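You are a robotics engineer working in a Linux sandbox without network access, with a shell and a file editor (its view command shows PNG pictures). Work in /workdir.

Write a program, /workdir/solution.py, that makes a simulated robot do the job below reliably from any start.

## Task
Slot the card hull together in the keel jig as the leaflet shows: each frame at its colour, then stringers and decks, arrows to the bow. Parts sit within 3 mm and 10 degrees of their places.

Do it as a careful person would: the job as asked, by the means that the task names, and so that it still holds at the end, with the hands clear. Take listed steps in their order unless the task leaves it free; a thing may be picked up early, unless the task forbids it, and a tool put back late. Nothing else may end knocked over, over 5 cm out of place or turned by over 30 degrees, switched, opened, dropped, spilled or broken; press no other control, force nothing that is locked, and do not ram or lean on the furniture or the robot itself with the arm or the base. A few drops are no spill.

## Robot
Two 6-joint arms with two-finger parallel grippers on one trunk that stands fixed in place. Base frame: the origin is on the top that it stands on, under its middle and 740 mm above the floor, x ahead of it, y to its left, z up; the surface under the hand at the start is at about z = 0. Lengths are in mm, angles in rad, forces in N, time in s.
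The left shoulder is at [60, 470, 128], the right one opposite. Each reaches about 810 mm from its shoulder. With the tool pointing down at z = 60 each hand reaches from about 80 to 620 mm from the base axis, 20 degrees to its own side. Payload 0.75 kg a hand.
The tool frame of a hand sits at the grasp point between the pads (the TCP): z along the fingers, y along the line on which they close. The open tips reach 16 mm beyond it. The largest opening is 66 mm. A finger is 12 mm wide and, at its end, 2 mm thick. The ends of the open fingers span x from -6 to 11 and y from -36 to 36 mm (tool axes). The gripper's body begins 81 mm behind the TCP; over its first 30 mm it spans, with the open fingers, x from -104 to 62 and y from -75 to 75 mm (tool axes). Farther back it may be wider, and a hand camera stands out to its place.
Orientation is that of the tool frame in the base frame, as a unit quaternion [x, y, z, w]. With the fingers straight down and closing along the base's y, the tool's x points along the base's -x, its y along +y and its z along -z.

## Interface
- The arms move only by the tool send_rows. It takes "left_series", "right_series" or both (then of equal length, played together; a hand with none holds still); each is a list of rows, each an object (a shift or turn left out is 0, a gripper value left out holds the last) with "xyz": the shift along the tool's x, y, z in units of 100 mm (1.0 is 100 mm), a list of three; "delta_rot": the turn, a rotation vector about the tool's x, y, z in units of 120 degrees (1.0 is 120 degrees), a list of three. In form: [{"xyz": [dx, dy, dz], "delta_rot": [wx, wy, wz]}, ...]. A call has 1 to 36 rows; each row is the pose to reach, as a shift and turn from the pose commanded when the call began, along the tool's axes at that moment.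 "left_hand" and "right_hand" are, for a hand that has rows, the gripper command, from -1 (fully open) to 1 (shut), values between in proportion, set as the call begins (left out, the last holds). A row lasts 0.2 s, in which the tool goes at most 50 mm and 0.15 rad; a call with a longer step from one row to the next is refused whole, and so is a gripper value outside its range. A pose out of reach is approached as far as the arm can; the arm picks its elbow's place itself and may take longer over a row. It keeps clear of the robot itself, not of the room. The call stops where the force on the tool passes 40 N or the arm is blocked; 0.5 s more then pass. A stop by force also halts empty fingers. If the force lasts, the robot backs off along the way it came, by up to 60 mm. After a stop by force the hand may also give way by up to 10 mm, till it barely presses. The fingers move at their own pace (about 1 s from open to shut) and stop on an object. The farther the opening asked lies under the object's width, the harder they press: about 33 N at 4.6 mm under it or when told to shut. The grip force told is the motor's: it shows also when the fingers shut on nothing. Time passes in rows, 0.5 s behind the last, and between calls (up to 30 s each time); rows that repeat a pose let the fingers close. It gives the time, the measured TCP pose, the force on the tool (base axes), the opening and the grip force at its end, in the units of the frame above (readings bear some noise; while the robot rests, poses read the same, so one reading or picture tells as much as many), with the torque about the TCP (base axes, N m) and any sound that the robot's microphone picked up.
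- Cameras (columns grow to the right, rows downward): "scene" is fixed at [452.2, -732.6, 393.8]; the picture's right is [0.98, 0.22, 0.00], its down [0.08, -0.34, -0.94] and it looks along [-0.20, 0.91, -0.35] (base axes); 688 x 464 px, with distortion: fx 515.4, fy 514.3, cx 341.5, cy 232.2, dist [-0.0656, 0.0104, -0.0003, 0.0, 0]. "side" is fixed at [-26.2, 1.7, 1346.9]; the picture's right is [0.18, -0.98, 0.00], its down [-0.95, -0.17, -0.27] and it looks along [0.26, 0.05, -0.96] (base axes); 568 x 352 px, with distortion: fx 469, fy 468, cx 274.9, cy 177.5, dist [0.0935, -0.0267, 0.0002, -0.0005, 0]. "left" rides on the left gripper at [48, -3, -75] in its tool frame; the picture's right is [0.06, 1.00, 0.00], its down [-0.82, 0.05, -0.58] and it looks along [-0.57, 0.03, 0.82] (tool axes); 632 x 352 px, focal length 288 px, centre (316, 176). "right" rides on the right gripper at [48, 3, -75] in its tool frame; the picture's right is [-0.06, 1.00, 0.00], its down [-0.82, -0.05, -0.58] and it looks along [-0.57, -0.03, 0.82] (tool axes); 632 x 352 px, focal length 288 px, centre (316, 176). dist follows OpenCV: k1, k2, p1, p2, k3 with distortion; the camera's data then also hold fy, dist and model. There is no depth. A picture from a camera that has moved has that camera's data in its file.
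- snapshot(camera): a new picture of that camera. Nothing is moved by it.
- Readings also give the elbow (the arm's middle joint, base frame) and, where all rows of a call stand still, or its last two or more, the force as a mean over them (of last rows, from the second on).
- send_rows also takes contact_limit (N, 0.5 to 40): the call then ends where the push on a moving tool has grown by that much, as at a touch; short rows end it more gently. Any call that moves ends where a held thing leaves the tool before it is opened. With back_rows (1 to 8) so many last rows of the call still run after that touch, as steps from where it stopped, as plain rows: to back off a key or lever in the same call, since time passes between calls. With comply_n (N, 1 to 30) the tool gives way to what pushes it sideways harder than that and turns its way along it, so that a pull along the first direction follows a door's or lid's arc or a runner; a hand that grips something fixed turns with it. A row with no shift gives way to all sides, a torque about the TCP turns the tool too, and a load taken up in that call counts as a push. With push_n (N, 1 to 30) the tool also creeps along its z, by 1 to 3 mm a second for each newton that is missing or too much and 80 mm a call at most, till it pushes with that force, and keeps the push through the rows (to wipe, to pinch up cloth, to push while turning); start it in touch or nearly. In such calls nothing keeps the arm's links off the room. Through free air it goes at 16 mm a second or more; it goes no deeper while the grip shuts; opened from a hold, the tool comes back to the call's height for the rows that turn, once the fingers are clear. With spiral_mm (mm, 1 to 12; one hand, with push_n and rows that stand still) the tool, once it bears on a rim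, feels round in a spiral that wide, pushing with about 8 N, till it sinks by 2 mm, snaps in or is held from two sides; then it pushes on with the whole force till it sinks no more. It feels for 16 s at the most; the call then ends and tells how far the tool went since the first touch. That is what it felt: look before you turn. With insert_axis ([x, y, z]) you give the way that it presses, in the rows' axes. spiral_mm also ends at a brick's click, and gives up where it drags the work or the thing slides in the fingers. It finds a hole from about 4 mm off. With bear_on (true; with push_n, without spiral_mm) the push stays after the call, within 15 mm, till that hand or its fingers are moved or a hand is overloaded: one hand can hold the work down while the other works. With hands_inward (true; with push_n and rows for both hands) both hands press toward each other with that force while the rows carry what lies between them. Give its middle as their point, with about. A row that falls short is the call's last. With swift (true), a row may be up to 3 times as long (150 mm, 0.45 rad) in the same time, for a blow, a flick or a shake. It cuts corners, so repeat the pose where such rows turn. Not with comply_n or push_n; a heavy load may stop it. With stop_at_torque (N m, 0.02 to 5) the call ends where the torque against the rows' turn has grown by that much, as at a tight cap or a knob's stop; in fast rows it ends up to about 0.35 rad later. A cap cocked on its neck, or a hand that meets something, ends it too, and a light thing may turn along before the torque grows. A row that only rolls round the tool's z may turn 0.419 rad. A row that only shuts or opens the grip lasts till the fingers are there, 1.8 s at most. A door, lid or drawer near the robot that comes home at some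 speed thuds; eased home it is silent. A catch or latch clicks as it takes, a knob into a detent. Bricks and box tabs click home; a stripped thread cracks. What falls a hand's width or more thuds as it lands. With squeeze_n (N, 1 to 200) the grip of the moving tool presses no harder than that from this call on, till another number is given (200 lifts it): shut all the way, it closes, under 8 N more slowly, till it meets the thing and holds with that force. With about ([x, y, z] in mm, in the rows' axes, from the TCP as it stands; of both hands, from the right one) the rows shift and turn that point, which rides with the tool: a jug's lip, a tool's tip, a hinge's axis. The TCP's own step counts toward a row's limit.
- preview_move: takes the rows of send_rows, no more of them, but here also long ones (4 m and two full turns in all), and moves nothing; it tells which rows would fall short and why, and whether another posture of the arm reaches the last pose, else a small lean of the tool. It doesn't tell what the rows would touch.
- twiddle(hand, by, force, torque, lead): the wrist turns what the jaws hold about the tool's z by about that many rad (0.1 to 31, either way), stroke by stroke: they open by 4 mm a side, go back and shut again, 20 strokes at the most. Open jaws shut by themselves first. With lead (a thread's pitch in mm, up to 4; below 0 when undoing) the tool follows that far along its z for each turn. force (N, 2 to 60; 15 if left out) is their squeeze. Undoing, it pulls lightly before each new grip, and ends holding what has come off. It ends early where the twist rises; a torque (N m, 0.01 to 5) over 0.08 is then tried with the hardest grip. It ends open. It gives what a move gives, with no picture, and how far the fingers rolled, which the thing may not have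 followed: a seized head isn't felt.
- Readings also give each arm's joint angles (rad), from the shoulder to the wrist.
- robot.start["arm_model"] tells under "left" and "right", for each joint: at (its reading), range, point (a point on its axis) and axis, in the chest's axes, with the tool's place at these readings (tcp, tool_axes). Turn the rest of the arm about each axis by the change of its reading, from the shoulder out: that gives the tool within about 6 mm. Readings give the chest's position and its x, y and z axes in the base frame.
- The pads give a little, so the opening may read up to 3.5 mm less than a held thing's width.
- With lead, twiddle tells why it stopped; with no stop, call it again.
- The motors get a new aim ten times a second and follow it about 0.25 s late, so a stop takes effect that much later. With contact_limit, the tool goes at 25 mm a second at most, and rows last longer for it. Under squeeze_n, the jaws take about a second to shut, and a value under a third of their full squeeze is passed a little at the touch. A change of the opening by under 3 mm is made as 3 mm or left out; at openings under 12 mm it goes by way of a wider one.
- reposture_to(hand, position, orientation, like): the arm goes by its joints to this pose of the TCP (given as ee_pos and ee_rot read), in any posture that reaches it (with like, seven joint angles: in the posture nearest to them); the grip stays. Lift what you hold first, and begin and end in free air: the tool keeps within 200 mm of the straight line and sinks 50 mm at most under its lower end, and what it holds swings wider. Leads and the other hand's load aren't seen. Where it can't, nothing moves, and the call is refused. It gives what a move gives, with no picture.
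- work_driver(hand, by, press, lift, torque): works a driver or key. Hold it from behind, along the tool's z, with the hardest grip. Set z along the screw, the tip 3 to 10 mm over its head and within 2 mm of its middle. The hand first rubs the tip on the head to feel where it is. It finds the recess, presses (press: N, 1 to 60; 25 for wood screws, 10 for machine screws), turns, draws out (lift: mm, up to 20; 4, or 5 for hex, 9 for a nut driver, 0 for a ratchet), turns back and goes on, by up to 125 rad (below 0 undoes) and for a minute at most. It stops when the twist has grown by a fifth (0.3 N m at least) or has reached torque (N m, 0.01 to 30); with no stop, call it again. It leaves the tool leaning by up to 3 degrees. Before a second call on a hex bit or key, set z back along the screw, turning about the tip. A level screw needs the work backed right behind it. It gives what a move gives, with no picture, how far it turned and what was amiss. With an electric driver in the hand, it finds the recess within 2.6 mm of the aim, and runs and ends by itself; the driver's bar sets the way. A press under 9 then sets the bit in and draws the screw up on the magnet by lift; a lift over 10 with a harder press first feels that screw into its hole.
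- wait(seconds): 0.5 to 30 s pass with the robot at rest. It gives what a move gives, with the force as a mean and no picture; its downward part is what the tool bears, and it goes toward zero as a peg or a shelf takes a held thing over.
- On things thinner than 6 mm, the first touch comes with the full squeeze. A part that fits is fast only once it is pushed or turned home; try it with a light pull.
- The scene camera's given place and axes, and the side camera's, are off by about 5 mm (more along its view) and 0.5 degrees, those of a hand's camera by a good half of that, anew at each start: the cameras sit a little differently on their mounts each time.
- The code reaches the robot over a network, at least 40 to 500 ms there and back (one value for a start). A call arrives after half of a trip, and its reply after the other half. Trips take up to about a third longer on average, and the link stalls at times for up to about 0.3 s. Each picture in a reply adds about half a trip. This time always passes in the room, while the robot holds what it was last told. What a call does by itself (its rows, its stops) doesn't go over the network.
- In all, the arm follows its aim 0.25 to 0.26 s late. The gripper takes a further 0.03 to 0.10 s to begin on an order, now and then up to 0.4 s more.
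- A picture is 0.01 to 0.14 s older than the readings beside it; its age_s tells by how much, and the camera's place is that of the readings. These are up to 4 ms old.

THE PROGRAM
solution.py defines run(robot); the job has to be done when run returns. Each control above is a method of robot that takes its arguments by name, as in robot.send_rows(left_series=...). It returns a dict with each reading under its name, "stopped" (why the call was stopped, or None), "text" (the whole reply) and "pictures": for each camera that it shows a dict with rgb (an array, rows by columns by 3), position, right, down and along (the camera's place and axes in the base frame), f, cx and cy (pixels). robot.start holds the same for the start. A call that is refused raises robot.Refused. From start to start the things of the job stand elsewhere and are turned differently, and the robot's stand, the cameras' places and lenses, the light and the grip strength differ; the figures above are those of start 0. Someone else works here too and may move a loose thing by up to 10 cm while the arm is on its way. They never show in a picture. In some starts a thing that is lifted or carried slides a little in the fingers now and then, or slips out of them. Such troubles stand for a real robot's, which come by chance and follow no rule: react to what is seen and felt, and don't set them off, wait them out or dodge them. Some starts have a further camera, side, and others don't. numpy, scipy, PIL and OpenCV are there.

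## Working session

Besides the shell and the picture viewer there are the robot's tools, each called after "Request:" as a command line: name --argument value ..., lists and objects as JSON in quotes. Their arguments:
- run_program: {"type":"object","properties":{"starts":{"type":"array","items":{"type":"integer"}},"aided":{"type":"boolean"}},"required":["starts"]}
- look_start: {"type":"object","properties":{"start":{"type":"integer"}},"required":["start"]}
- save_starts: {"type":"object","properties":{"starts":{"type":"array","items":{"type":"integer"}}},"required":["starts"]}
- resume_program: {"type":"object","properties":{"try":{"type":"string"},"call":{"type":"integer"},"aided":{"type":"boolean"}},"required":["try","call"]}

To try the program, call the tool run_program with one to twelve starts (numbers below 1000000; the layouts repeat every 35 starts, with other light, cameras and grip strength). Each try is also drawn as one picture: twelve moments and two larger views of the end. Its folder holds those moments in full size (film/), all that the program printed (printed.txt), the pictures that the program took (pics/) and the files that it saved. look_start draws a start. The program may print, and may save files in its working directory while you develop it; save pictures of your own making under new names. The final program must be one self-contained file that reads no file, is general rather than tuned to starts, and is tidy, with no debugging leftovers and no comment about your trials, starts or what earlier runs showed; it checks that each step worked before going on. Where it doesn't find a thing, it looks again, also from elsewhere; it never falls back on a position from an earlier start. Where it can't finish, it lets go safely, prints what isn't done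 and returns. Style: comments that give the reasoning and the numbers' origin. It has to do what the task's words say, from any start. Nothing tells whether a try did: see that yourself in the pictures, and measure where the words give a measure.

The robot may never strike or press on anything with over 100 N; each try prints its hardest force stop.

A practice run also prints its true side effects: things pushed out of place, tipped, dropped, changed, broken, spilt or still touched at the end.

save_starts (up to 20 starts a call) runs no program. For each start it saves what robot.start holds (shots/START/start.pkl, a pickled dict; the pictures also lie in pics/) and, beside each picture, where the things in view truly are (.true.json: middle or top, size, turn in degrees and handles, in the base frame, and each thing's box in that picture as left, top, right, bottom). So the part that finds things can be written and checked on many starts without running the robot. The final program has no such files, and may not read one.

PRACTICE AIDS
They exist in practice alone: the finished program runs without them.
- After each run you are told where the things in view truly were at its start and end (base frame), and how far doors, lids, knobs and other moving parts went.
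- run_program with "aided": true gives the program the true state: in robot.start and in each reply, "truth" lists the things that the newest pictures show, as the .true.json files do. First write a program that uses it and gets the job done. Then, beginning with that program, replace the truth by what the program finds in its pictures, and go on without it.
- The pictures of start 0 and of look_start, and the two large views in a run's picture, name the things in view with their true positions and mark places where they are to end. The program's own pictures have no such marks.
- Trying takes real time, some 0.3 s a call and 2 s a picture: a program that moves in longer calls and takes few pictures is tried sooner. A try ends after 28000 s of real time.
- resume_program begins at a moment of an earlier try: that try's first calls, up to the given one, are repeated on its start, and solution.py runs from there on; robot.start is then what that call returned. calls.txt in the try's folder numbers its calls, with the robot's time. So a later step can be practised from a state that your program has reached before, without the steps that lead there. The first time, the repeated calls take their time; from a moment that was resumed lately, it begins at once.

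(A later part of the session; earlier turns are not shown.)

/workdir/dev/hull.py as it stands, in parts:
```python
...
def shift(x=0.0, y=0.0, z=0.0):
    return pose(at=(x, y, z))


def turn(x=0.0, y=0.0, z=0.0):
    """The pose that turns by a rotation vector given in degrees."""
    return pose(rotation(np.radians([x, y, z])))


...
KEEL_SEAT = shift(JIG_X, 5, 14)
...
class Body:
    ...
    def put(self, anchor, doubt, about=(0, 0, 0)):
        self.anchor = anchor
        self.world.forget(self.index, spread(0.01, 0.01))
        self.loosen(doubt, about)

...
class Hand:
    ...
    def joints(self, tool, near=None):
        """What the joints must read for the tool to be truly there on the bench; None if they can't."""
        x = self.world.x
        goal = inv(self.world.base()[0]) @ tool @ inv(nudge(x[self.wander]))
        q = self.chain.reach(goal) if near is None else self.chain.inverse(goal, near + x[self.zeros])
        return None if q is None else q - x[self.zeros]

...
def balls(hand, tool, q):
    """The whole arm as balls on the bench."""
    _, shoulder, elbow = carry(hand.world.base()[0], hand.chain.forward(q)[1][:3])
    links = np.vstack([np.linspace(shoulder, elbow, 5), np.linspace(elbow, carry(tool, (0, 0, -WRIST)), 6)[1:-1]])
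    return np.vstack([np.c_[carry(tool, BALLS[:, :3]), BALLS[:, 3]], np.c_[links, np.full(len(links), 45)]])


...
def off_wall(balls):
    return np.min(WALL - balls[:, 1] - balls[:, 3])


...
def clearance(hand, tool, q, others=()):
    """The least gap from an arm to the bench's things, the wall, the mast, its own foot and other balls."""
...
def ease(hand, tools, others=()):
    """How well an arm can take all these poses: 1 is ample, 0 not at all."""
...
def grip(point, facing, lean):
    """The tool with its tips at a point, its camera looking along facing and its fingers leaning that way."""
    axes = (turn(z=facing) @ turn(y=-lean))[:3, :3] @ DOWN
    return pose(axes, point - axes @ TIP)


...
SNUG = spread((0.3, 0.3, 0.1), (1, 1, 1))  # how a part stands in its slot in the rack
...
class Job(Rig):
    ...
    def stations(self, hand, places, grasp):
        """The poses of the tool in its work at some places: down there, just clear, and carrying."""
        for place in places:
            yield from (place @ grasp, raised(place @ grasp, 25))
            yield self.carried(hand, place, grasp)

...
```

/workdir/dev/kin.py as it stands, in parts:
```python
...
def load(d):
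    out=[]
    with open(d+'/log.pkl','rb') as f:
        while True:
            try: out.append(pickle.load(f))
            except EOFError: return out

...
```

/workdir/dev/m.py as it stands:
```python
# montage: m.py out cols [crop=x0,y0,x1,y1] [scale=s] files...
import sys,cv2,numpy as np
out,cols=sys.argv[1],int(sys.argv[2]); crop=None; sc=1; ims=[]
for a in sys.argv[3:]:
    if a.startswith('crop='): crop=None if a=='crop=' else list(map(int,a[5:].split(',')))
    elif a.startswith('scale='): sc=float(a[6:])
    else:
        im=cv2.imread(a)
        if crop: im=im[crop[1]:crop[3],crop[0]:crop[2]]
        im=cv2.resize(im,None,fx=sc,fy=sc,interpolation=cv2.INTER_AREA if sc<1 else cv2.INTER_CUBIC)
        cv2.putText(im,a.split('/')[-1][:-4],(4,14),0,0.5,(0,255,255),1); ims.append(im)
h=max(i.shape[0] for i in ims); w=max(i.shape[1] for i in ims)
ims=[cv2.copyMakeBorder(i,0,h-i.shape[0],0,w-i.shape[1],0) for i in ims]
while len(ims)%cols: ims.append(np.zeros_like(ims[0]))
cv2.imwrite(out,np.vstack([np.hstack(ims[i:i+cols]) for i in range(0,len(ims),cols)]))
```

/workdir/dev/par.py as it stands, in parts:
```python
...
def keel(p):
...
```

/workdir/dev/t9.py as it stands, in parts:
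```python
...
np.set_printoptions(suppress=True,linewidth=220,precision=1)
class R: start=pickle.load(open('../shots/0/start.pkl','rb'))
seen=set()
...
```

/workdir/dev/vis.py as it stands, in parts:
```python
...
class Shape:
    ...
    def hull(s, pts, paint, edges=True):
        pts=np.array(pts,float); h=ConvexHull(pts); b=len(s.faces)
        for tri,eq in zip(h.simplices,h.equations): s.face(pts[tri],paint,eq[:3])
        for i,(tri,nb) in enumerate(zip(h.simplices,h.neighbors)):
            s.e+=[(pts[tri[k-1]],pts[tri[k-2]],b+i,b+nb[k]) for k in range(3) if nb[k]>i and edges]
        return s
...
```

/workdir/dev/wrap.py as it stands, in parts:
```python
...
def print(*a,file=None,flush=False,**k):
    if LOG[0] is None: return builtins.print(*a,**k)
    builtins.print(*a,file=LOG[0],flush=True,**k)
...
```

View /workdir/v/a.png

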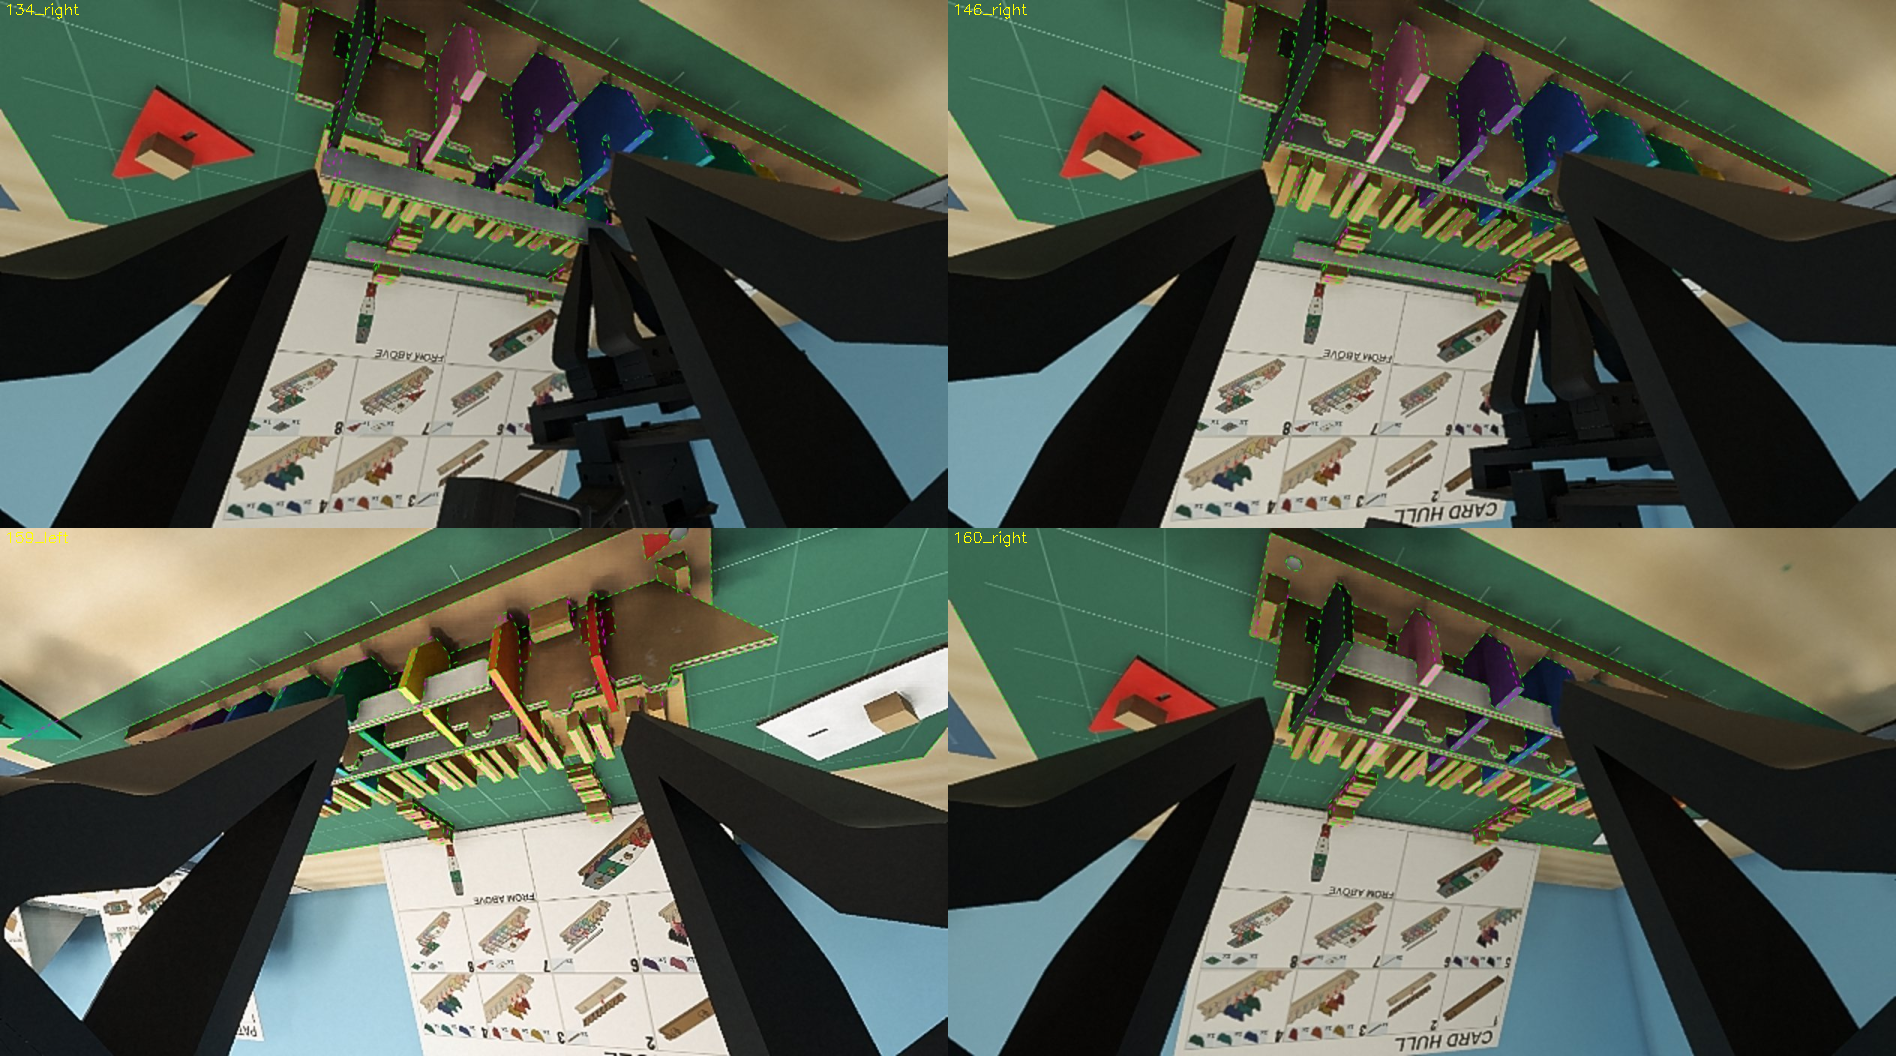

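```bash
cd /workdir && awk '/FIT_IN.*stern deck/,0' runs/015_start6/log.txt | cut -c1-200 | grep -A6 "^PICK" | head -9; awk '/FIT_IN.*stern deck/,0' runs/013_start7/printed.txt | cut -c1-200 | grep -A16 "^PICK" | head -40; ls runs/015_start22/film runs/015_start22/ov | tail -30 | tr '\n' ' '; python3 dev/m.py v/a.png 2 scale=.7 runs/015_start22/ov/222_right.jpg runs/015_start22/ov/221_left.jpg $(ls runs/015_start6/ov/*220_left.jpg) $(ls runs/015_start22/film/* | tail -1)
```

```text
PICK [c533] left stern deck  grasp [ 0.  10.   8.5] z [0.0, 0.0, -1.0]
   793.5 c534 l 19 to [-74.3 284.6 115.8] miss [ 1.2 -0.  -0.5 -0.2 -0.1 -0.3] open 66.0 grip 0.0 F [-8.  9. -3.]
      see 220l 0.77/485 0.1s (0.8 0.0) | stern  by [-0.  0.  0. -0.  0.  0.] at [-141.4  339.     0. ] -125.0
      see 220l 0.77/485 0.1s (0.8 0.0) | stern  by [-0.  0.  0. -0.  0.  0.] at [-141.4  339.     0. ] -125.0
      SEEK FAILED stern deck
TROUBLE the stern deck is not where it was
RECOVER [c535] stern deck
--
PICK [c538] left stern deck  grasp [ 0.  10.   8.5] z [0.0, 0.0, -1.0]
PICK [c497] left stern deck  grasp [ 0.  10.   8.5] z [0.0, 0.0, -1.0]
   850.5 c498 l 10 to [-172.1  352.4  115.8] miss [ 0.5  0.1 -0.2 -0.1 -0.3 -0.2] open 66.0 grip 0.0 F [11. -1.  5.]
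      see 209l 0.76/390 0.1s (0.9 0.1) | stern 0.82/127 by [ 0.1 -0.2  0.  -0.1  0.  -0.1] at [-167.   347.7    0.1] 47.3
      arrow [[None, -0.09]]
   853.5 c500 l  7 to [-172.   352.4   49.4] miss [-0.   0.5  0.1  0.   0.2 -0.1] open 42.0 grip 0.0 F [-0. -1.  9.]
      see 210l 0.80/40 0.0s (0.2 0.0) | stern 0.82/156 by [ 0.  -0.1 -0.   0.  -0.  -0. ] at [-166.9  347.7    0.1] 47.3
      arrow [[0.65, -0.03]]
   855.9 c502 l  5 to [-171.9  352.3   24.3] miss [0.3 0.3 0.5 0.2 0.2 0.1] open 42.0 grip 0.2 F [2. 1. 8.]
      see 211l 0.75/7 0.0s (0.3 0.0)
   858.6 c504 l  6 to [-171.4  352.3   24.7] miss [ 0.2  0.3 -0.1  0.  -0.2  0.3] open 23.3 grip 11.1 F [-2.  1.  0.]
   860.5 c505 l  5 to [-171.2  352.5   49.6] miss [ 0.1  0.4 -0.8  0.1 -0.3  0.1] open 23.3 grip 11.6 F [  0.  -1. -12.]
   862.8 c506 l  7 to [-171.1  352.9  125.8] miss [-0.4  1.1  0.2  0.2 -0.2  0.3] open 23.8 grip 13.4 F [  2.   0. -11.]
   867.7 c507 l 20 to [ -0.  -23.4 124.6] miss [-0.2 -0.7 -1.8 -0.1  0.1  0.2] open 23.5 grip 12.2 F [-18.  23.  -6.]
   868.8 c508 r  1 to [   5.1 -225.9  141.4] miss [ 0.5 -0.2  0.3 -0.  -0.2  0. ] open 66.0 grip 0.1 F [16.  7. -1.]
      see 212r 213l 0.72/726 0.73/114 0.3s (1.1 0.2) (1.3 0.1) | hull [-0.2 -0.3 -0.2  0.3] | stern 0.37/66 0.38/169 by [ 0.1  0.9 -0.7 -4.  -0.2 -0.3] at [ -0.1 -30.2  97.8] -0.1
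      see 212r 213l 0.72/732 0.72/116 0.3s (1.1 0.3) (1.3 0.1) | hull [-0.2 -0.3 -0.2  0.3] | stern 0.58/44 0.46/191 by [  0.1  -1.7   1.1 -15.2  -0.3  -0.1] at [  0.1 -32.8  99.7] 0.1
      see 212r 213l 0.72/731 0.73/114 0.3s (1.1 0.3) (1.3 0.1) | hull [-0.2 -0.4 -0.2  0.3] | stern 0.62/56 0.55/196 by [  0.1  -2.7   0.7 -16.6  -0.5  -0.7] at [ -0.  -33.9  99.2] -0.5
--
PICK [c516] left stern deck  grasp [ 0.  10.   8.5] z [0.0, -0.17, -0.98]
   885.9 c517 l  5 to [  1.2 -21.5 116.1] miss [ 0.6 -0.6  1.  -0.1 -0.2 -0. ] open 66.0 grip 0.1 F [ 17. -20.   3.]
      see 215l 0.76/386 0.1s (0.4 0.1) | stern 0.83/118 by [-0.1  0.   0.  -0.1 -0.  -0.1] at [  1.2 -31.   22.2] 0.2
      arrow [[None, -0.08]]
   888.9 c519 l  5 to [  1.1 -21.4  71.8] miss [-0.1  0.   0.4 -0.2 -0.  -0. ] open 42.0 grip 0.0 F [ 3. -5.  7.]
      see 216l 0.73/299 0.1s (0.2 0.1) | stern 0.82/150 by [ 0.   0.  -0.2  0.1  0.   0.1] at [  1.2 -31.   22. ] 0.3
      arrow [[0.69, -0.07]]
   891.6 c521 l  5 to [  1.2 -21.5  46.6] miss [ 0.7  1.5 -1.1  0.3  0.1  0.1] open 42.0 grip 0.1 F [0. 0. 4.]
      see 217l 0.74/281 0.1s (0.3 0.0)
   894.4 c523 l  6 to [  2.  -20.7  45.5] miss [-0.3  1.2  0.3  0.1 -0.1  0. ] open 23.3 grip 12.1 F [-10.  12.   0.]
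   896.6 c524 l  5 to [  1.8 -19.6  70.8] miss [-0.4  0.4  1.2 -0.   0.   0.1] open 23.3 grip 11.6 F [-0.  0. -8.]
   898.5 c525 l  5 to [  1.4 -19.1 126.1] miss [-0.6  0.2  1.4 -0.   0.1 -0.2] open 23.3 grip 11.9 F [-3.  1. -9.]
   901.1 c526 l  9 to [-117.9 -144.2  123.6] miss [ 0.1  1.1 -0.  -0.  -0.3  0. ] open 23.3 grip 11.3 F [-11.  29.  -7.]
   903.4 c527 r  7 to [-113.  -303.2  179.2] miss [ 0.2  0.4 -0.1 -0.1 -0.2 -0.1] open 66.0 grip 0.1 F [12.  5.  1.]
      see 218r 219l 0.71/601 0.73/247 0.2s (0.7 0.1) (0.5 0.1) | hull [-0.1 -0.6 -0.2  0.2] | stern 0.78/86 0.79/216 by [ 0.1 -0.4 -0.2 -0.2 -0.1 -0.1] off [ 0.3 -0.9 33.9 -0.1 -0.2  0.1]
SET_IN [c529] left stern deck
   906.9 c530 l  5 to [-118.  -143.9  102.8] miss [-0.3  0.6 -0.5 -0.1  0.2 -0.1] open 23.3 grip 11.6 F [  9. -23.   1.]
225_right.jpg 226_left.jpg 227_right.jpg 228_right.jpg 229_right.jpg 230_right.jpg 231_right.jpg 232_right.jpg 233_right.jpg 234_right.jpg 235_right.jpg 236_right.jpg 237_right.jpg 238_right.jpg 239_right.jpg 240_right.jpg 241_right.jpg 242_right.jpg 243_right.jpg 244_right.jpg 245_right.jpg 246_right.jpg 247_left.jpg 248_right.jpg 249_right.jpg 250_right.jpg 251_right.jpg 252_right.jpg 253_right.jpg 254_right.jpg 
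```

View /workdir/v/a.png

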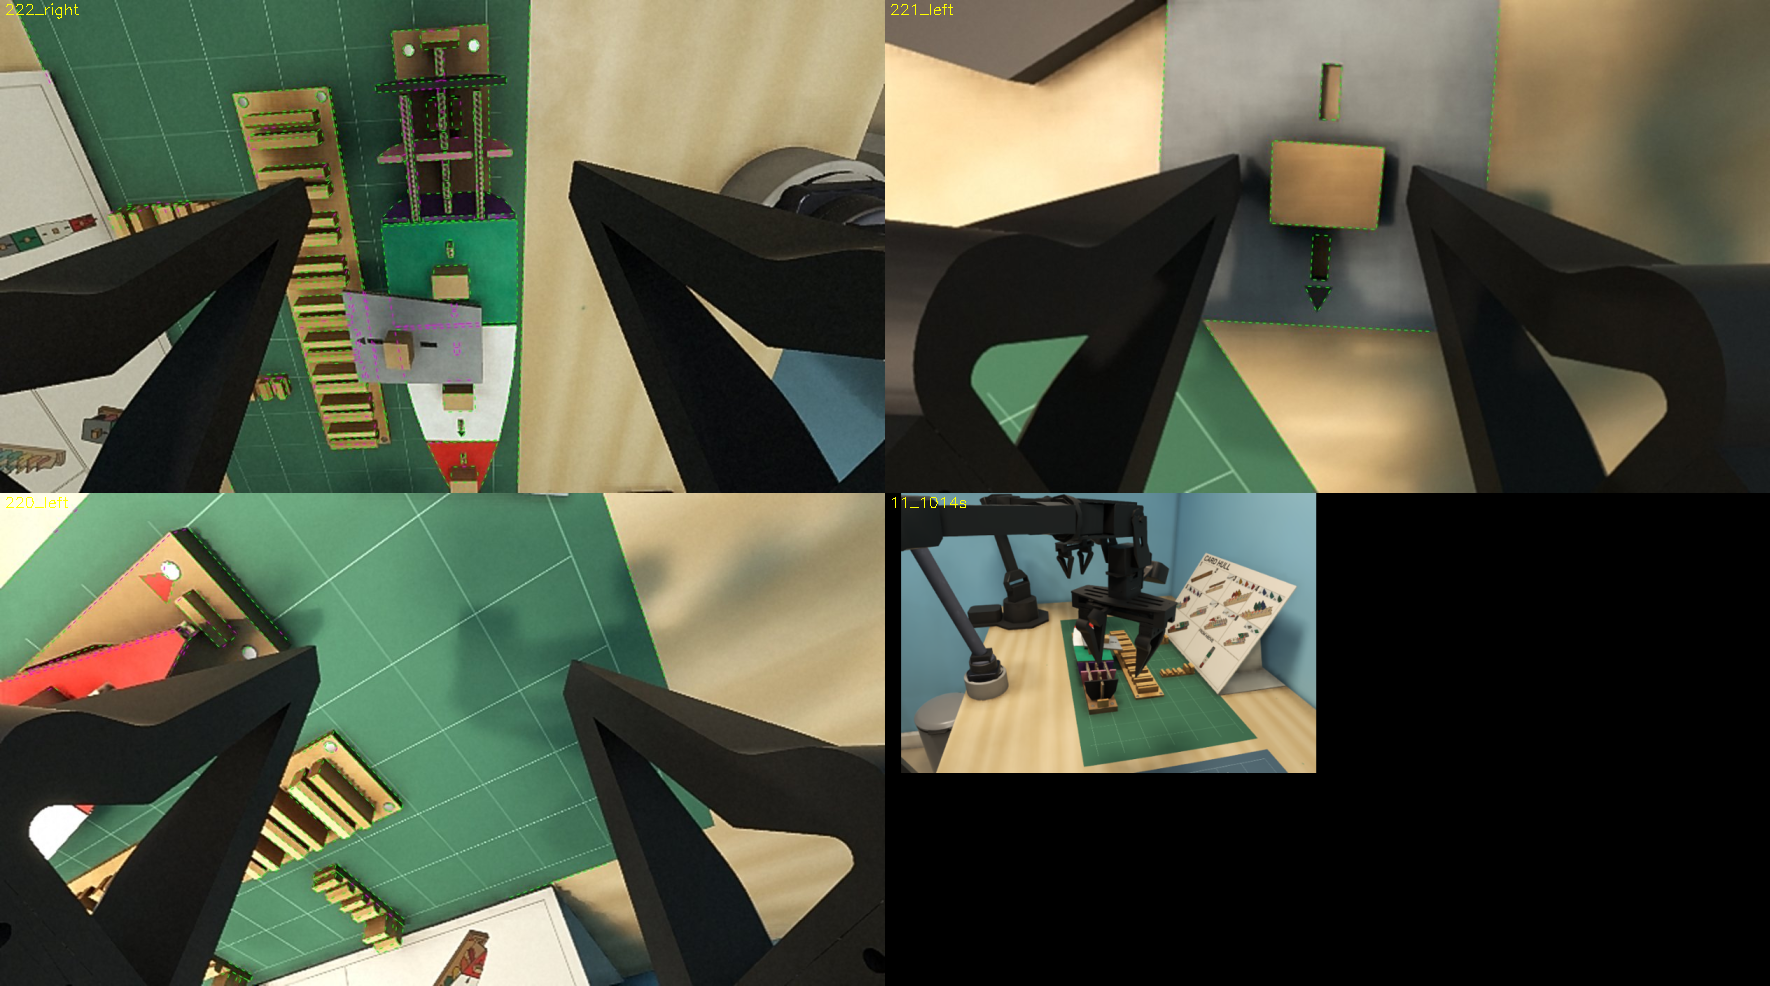

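```bash
cd /workdir/dev && cat > t10.py <<'E'
from hull import *; import pickle,time,sys
np.set_printoptions(suppress=True,linewidth=220,precision=2)
class R: start=pickle.load(open('../shots/0/start.pkl','rb'))
import hull
bx,by=335,20
J=Job(R); w=J.world; w.stand=shift(bx,by); d=J.decks[3]; h=J.hands[0]; J.keel.put(KEEL_SEAT,SNUG); J.decks[0].holder=J.keel
def table(x,y,yaw):
    d.put(shift(x-bx,y-by)@turn(z=yaw+90),SNUG)
    for f in (90,-90,0,180):
      for l in range(-40,51,10):
        g=grip(np.array((0,10,8.5)),f,l); tools=list(J.stations(h,[d.place],g)); qs=[h.joints(t) for t in tools]
        if any(q is None for q in qs): continue
        room=min(h.chain.room(q) for q in qs); wall=[int(off_wall(balls(h,t,q))) for t,q in zip(tools,qs)]
        hull.WALL=1000; cl=[int(clearance(h,t,q)) for t,q in zip(tools,qs)]; hull.WALL=558
        if room>0 and min(cl)>-15 and min(wall)>-15: print('  ',f,l,f'room {room:.2f} wall {wall} rest {cl}',qs[0])
table(112,326,-4)
for y in (400,370,340,310,280):
    row=[]
    for x in (0,30,60,90,120,150,180,210):
        n=0; m=0
        for yaw in range(0,360,30):
            d.put(shift(x-bx,y-by)@turn(z=yaw+90),SNUG)
            n+=any(ease(h,J.stations(h,[d.place],g))>0 for g,_ in d.grips+d.spare_grips)
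        m=any(ease(h,J.stations(h,[d.place],grip(np.array((0,0,8.5)),f,l)))>0 for f in range(0,360,20) for l in range(-30,51,10))
        row.append(f'{n:2}{"*" if m else " "}')
    print(y,*row)
E
python3 t10.py
```

```text
   90 10 room 0.40 wall [17, -5, 63] rest [-7, -7, 129] [ 1.09 -0.37  2.7   0.19  0.9  -2.25]
   90 20 room 0.46 wall [50, 28, 53] rest [5, 5, 111] [ 0.92 -0.25  2.65  0.31  1.   -2.49]
   90 30 room 0.39 wall [63, 61, 47] rest [-1, 18, 85] [ 0.8  -0.11  2.59  0.38  1.1  -2.66]
   -90 -20 room 0.47 wall [55, 35, 58] rest [-1, 9, 98] [ 0.9  -0.23  2.64  0.31  0.99  0.62]
   -90 -10 room 0.41 wall [23, 0, 63] rest [-3, -3, 121] [ 1.05 -0.35  2.69  0.19  0.9   0.86]
   0 10 room 0.17 wall [32, 7, 46] rest [2, 2, 82] [ 1.35 -0.3   2.65 -0.06  0.96  2.89]
   0 20 room 0.10 wall [63, 53, 45] rest [15, 23, 63] [ 1.4  -0.15  2.55 -0.09  1.08  2.96]
   0 30 room 0.06 wall [63, 63, 46] rest [-1, 23, 46] [ 1.43 -0.    2.45 -0.11  1.21  3.  ]
   180 -20 room 0.57 wall [63, 61, 52] rest [-1, 23, 96] [ 1.4  -0.12  2.53 -0.09  1.07 -0.18]
   180 -10 room 0.47 wall [40, 16, 53] rest [21, 36, 118] [ 1.36 -0.27  2.63 -0.06  0.95 -0.24]
400  3   0   0   0   2   7* 12* 12*
370 12*  9*  7*  1*  2*  9* 12* 12*
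340 12* 12* 12*  4*  7* 12* 12* 12*
310 12* 12* 12* 12* 12* 12* 12* 12*
280 12* 12* 12* 12* 12* 12* 12* 12*
```

```bash
cd /workdir; wc -l src/*.py; cat build.sh mkdev.sh; cat src/a_head.py src/b_models.py
```

```text
   99 src/a_head.py
  194 src/b_models.py
  163 src/c_view.py
  275 src/d_world.py
  173 src/e_hand.py
  139 src/f_room.py
  125 src/g_rig.py
  107 src/h_find.py
  128 src/i_parts.py
  445 src/j_job.py
 1848 total
#!/bin/sh
cat /workdir/src/[a-z]_*.py > /workdir/dev/hull.py
#!/bin/sh
# solution.py = the program + a logging wrapper (development only)
/workdir/build.sh
{ cat /workdir/dev/hull.py; cat <<'X'


import sys, types; sys.path.insert(0, '/workdir/dev'); import wrap; cv2.setNumThreads(1)
_H = types.SimpleNamespace(**globals())
def run(robot): wrap.main(_H, robot)
X
} > /workdir/solution.py
"""Slots the card hull together in the keel jig.

The slots are 0.6 mm wider than the card, while the hands lie millimetres and degrees from where
they are read. So nothing is done by readings alone. Models of the bench and the parts are laid over
the hand cameras' pictures, edge on edge, and one Kalman filter keeps what that tells about the arms
and the parts. While one hand sets a part in, the other watches from the side.

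Lengths are in mm and angles in rad unless degrees are named. Poses are 4 x 4 matrices. The bench
frame has its origin on the table under the middle of the frame rack, y to the bow and z up.
"""
import itertools

import cv2
import numpy as np
from numpy.linalg import inv, norm, solve
from scipy.optimize import linear_sum_assignment
from scipy.spatial import ConvexHull


# ---------------------------------------------------------------- poses

UP = np.array([0.0, 0.0, 1.0])
DOWN = np.diag([-1.0, 1.0, -1.0])  # the tool with its fingers straight down


def skew(v):
    return np.array([[0, -v[2], v[1]], [v[2], 0, -v[0]], [-v[1], v[0], 0]], float)


def rotation(vector):
    return cv2.Rodrigues(np.asarray(vector, float))[0]


def rotation_vector(matrix):
    q = quaternion(matrix)
    return q[:3] * 2 * np.arctan2(norm(q[:3]), q[3]) / max(norm(q[:3]), 1e-12)


def quaternion(m):
    """[x, y, z, w] with w >= 0, taken from the best conditioned row of the outer product."""
    trace = m[0, 0] + m[1, 1] + m[2, 2]
    outer = np.empty((4, 4))
    outer[:3, :3] = m + m.T + (1 - trace) * np.eye(3)
    outer[3] = outer[:, 3] = m[2, 1] - m[1, 2], m[0, 2] - m[2, 0], m[1, 0] - m[0, 1], 1 + trace
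    q = outer[outer.diagonal().argmax()]
    return q / norm(q) * (1 if q[3] >= 0 else -1)


def from_quaternion(q):
    q = np.asarray(q, float) / norm(q)
    s = skew(q[:3])
    return np.eye(3) + 2 * q[3] * s + 2 * s @ s


def pose(turn=np.eye(3), at=(0, 0, 0)):
    m = np.eye(4)
    m[:3, :3], m[:3, 3] = turn, at
    return m


def shift(x=0.0, y=0.0, z=0.0):
    return pose(at=(x, y, z))


def turn(x=0.0, y=0.0, z=0.0):
    """The pose that turns by a rotation vector given in degrees."""
    return pose(rotation(np.radians([x, y, z])))


def nudge(twist):
    """The pose that shifts by twist[:3] and turns by twist[3:]."""
    return pose(rotation(twist[3:]), twist[:3])


def difference(a, b):
    """The shift and turn that lead from pose a to pose b, in the axes that both are given in."""
    return np.r_[b[:3, 3] - a[:3, 3], rotation_vector(b[:3, :3] @ a[:3, :3].T)]


def adjoint(m):
    """Carries a twist from the axes of pose m to the axes that m is given in."""
    a = np.zeros((6, 6))
    a[:3, :3] = a[3:, 3:] = m[:3, :3]
    a[:3, 3:] = skew(m[:3, 3]) @ m[:3, :3]
    return a


def carry(m, points):
    return np.asarray(points) @ m[:3, :3].T + m[:3, 3]


def heading(m):
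    """The turn of a pose about the vertical, in degrees; a lean does not count."""
    return np.degrees(np.arctan2(m[1, 0] - m[0, 1], m[0, 0] + m[1, 1]))


def spread(shifts, degrees):
    """Standard deviations of a pose: along x, y, z and about x, y, z."""
    return np.r_[np.broadcast_to(shifts, 3), np.radians(np.broadcast_to(degrees, 3))]


# ---------------------------------------------------------------- models

# Colours as the cameras give them on faces that look up; upright faces are about half as bright.
# 'none' stands for whatever hides things and has no colour to rely on.
PAINT = dict(none=(128, 128, 128), table=(235, 205, 150), mat=(65, 113, 80), wood=(190, 152, 90),
             block=(200, 165, 100), card=(175, 150, 92), flute=(148, 137, 100), grey=(180, 188, 154),
             steel=(220, 220, 190), red=(220, 52, 38), orange=(222, 102, 26), yellow=(235, 180, 28),
             green=(26, 120, 75), teal=(50, 170, 150), blue=(57, 117, 205), purple=(110, 65, 125),
             pink=(238, 130, 130), black=(46, 45, 37), white=(225, 235, 208), lawn=(44, 170, 112),
             slate=(155, 163, 146), ink=(30, 30, 30))

# The kit's dimensions, here and in the functions below, are measured from close pictures of it,
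# to about 0.2 mm. All card is 4 thick and all slots are 4.6 wide, most with a mouth 2.5 wider a side.
# Frames in the leaflet's order, bow to stern: half-widths at the top, 20 up, and at the foot.
FRAMES = dict(red=(21, 17.2, 10), orange=(32, 26, 17), yellow=(39, 32.5, 20), green=(44, 37.4, 23),
              teal=(46, 40, 25), blue=(46, 40.6, 26.7), purple=(45, 39.9, 27), pink=(42, 37.2, 25),
              black=(38, 33.3, 22))
UNSLOTTED = ('red', 'orange', 'black')  # the stringers end between orange and black
STATIONS = {colour: 145 - 42 * i for i, colour in enumerate(FRAMES)}  # slots along the keel
TABS = (166, 124, 82, -2, -44, -86, -128, -170)
# Decks in the leaflet's order: colour, half-widths along it, its two slots, its place along the keel.
DECKS = dict(bow=('red', [(31.5, -52), (21, -11), (2, 52)], (10, -32), 156),
             fore=('white', [(46, -62), (44.3, -21), (39.2, 21), (32.3, 62)], (42, -42), 40),
             middle=('lawn', [(45, -41), (46, 0), (46, 41)], (21, -21), -65),
             stern=('slate', [(36.1, -51), (38, -32), (42, 10), (45, 51)], (31, -11), -159))
JIG_X = -118
KEEL_SEAT = shift(JIG_X, 5, 14)
KEEL_REST = shift(138, 5, 6)
STRINGER_RESTS = (shift(74, 0, 6), shift(106, 0, 6))
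RACK_SLOTS = [shift(0, y, 6) for y in range(-160, 161, 40)]


class Shape:
    """Flat faces with a paint each, and the edges at which they meet."""

    def __init__(self):
        self.faces, self.paints, self.normals, self.lifts, self.edges = [], [], [], [], []

    def face(self, points, paint, normal, lift=0.0):
        self.faces.append(np.asarray(points, float))
        self.paints.append(paint)
        self.normals.append(normal)
        self.lifts.append(lift)  # a print is drawn this far over what it is printed on
        return len(self.faces) - 1

    def prism(self, outline, axis, low, high, paint, rim=None):
        outline = np.array(outline, float)
        ahead = np.roll(outline, -1, 0)
        sense = np.sign(np.sum(outline[:, 0] * ahead[:, 1] - outline[:, 1] * ahead[:, 0]))
        a, b = np.insert(outline, axis, low, 1), np.insert(outline, axis, high, 1)
        foot, top = self.face(a, paint, -np.eye(3)[axis]), self.face(b, paint, np.eye(3)[axis])
        for i, d in enumerate(ahead - outline):
            j = (i + 1) % len(outline)
            normal = np.insert(sense * np.array([d[1], -d[0]]) / norm(d), axis, 0)
            side = self.face([a[i], a[j], b[j], b[i]], rim or paint, normal)
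            self.edges += [(a[i], a[j], foot, side), (b[i], b[j], top, side), (a[j], b[j], side, top + 1 + j)]
        return self

    def box(self, x, y, z, paint):
        return self.prism(rectangle(x, y), 2, *z, paint)

    def mark(self, outline, axis, at, paint, facing=1, lift=0.3):
        points = np.insert(np.array(outline, float), axis, at, 1)
        face = self.face(points, paint, facing * np.eye(3)[axis], lift)
        self.edges += [(points[i - 1], points[i], face, face) for i in range(len(points))]
        return self

    def screen(self, points):
        """A convex body that only hides what lies behind it."""
        points = np.array(points, float)
        hull = ConvexHull(points)
        for corners, plane in zip(hull.simplices, hull.equations):
            self.face(points[corners], 'none', plane[:3])
        return self

    def done(self):
        self.corners = np.vstack(self.faces)
        self.cuts = np.cumsum([0] + [len(face) for face in self.faces])
        self.normals, self.lifts = np.array(self.normals, float), np.array(self.lifts)
        self.colours = np.array([PAINT[paint] for paint in self.paints], float)
        self.starts, self.ends = (np.array([e[k] for e in self.edges]).reshape(-1, 3) for k in (0, 1))
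        self.between = np.array([e[2:] for e in self.edges], int).reshape(-1, 2)
        return self


def rectangle(x, y):
    return [(x[0], y[0]), (x[1], y[0]), (x[1], y[1]), (x[0], y[1])]


def mirrored(half):
    return half + [(-across, along) for across, along in half[::-1]]


def notch(middle, top, depth):
    """A slot with its mouth, as part of an outline that runs towards lower numbers."""
    return [(middle + x, top - z) for x, z in mirrored([(4.8, 0), (2.3, 4), (2.3, depth)])]


def bench_shape():
    shape = Shape()

    def cheeks(axis, middle, span, foot, top):
        for side in (-1, 1):
            outline = [(2.3, foot), (11.5, foot), (11.5, top), (5.3, top), (2.3, top - 3.5)]
            shape.prism([(middle + side * x, z) for x, z in outline], axis, *span, 'block')

    def screw(x, y, z):
        corners = np.arange(6) * np.pi / 3
        shape.mark(np.c_[x + 3.8 * np.cos(corners), y + 3.8 * np.sin(corners)], 2, z + 0.5, 'steel')

    shape.face(np.insert(rectangle((-900, 900), (-900, 900)), 2, 0, 1), 'table', UP, -0.3)
    shape.mark(rectangle((-180, 170), (-360, 360)), 2, 0, 'mat', lift=0)
    shape.screen([(x, y, z) for x, z in ((160, 0), (310, 260), (310, 0)) for y in (-200, 200)])  # leaflet
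    # The jig: a board with three pairs of cheeks, a stop at each end and the arrow to the bow.
    shape.box((JIG_X - 32, JIG_X + 32), (-218, 202), (0, 14), 'wood')
    for y in (-165, 3, 129):
        cheeks(1, JIG_X, (y - 10, y + 10), 14, 31)
    for stop in ([(-215.7, 14), (-205.6, 14), (-205.6, 28), (-209.6, 32), (-215.7, 32)],
                 [(179.7, 14), (191.7, 14), (191.7, 24), (186.6, 24)]):
        shape.prism(stop, 0, JIG_X - 12, JIG_X + 12, 'block')
    shape.mark([(JIG_X - 28, 176), (JIG_X - 14, 176), (JIG_X - 21, 191)], 2, 14, 'red', lift=0.1)
    # The rack of the frames, and the two rests of the stringers and the keel.
    shape.box((-35, 35), (-186, 186), (0, 6), 'wood')
    for slot in RACK_SLOTS:
        cheeks(0, slot[1, 3], (-25, 25), 6, 22)
    for side in (-1, 1):
        for x, y, z in ((JIG_X + 22 * side, -206, 14), (JIG_X + 22 * side, 190, 14),
                        (29 * side, -180, 6), (29 * side, 180, 6)):
            screw(x, y, z)
        span = (95 * side - 11, 95 * side + 11)
        shape.box((60, 152), span, (0, 6), 'wood')
        for x, top in ((74, 13), (106, 13), (138, 24)):
            cheeks(1, x, span, 6, top)
    return shape.done()


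# Each part has its origin in the middle of its lower edge or face, and the bench's axes when seated.

def keel_shape():
    shape, outline = Shape(), [(-210, 0), (174, 0), (210, 52)]
    for colour, y in STATIONS.items():
        if y + 21 in TABS:
            outline += [(y + 21 + d, z) for d, z in mirrored([(6, 52), (6, 55.5), (3.5, 60)])]
        outline += notch(y, 52, 26)
        for side in (-1, 1):
            shape.mark(rectangle((y - 8, y + 8), (8.5, 24.5)), 0, 2 * side, colour, side)
    return shape.prism(outline + [(-210, 52)], 0, -2, 2, 'card', 'flute').done()


def frame_shape(colour):
    top, waist, foot = FRAMES[colour]
    half = [(2.3, 24), (2.3, 4), (4.8, 0), (foot, 0), (waist, 20), (top, 50)]
    if colour not in UNSLOTTED:
        half += notch(22, 50, 16)
    return Shape().prism(mirrored(half), 1, -2, 2, colour).done()


def stringer_shape():
    return Shape().prism(mirrored([(139.5, 0), (142.5, 3), (142.5, 16)]), 0, -2, 2, 'grey', 'flute').done()


def deck_shape(name):
    paint, side, slots, _ = DECKS[name]
    shape = Shape().prism(mirrored(side), 2, 0, 4, paint, 'flute')
    for y in slots:
        shape.mark(rectangle((-2.3, 2.3), (y - 6.3, y + 6.3)), 2, 4, 'none')
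    if name != 'bow':  # the bow deck's own point is its arrow
        shape.mark([(-3.7, slots[0] + 8.3), (3.7, slots[0] + 8.3), (0, slots[0] + 16)], 2, 4, 'ink')
    knob = np.mean(slots)
    return shape.box((-12, 12), (knob - 9, knob + 9), (4, 19), 'block').done()


# The middle of the fingertips in the tool frame, and three straight edges of a finger that its own
# camera sees in outline (y counts from the pad). Both are measured from the hand cameras' pictures.
TIP = np.array([3.3, 0.0, 15.8])
FINGER_EDGES = (((17.4, 21.5, -29), (9.2, 4.5, 11)), ((6, 0, 15.84), (0, 0, 15.84)),
                ((-2.2, 0.2, 14), (-19, 4.9, -33)))


def finger_shape(side):
    """A finger, grown by 1 mm so that no edge is sought right at its rim."""
    wedge = [(x, y, 17) for x in (-2.5, 9.2) for y in (-0.8, 3.2)]
    knee = [(21.2, 5, -43), (21.2, 28.5, -43), (-24.5, 5, -44), (-24.5, 28.5, -44)]
    root = [(x, y, z) for x, z in ((24, -43), (32, -52), (32, -66), (-32, -66), (-25, -44)) for y in (5, 42)]
    flip = (1, side, 1)
    return Shape().screen(np.multiply(wedge + knee, flip)).screen(np.multiply(root, flip)).done()


def gripper_shape():
    """The gripper's body and wrist, as the other cameras see them."""
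    return Shape().screen(list(itertools.product((-104, 62), (-75, 75), (-81, -130)))).screen(
        list(itertools.product((-40, 40), (-40, 40), (-130, -240)))).done()
```

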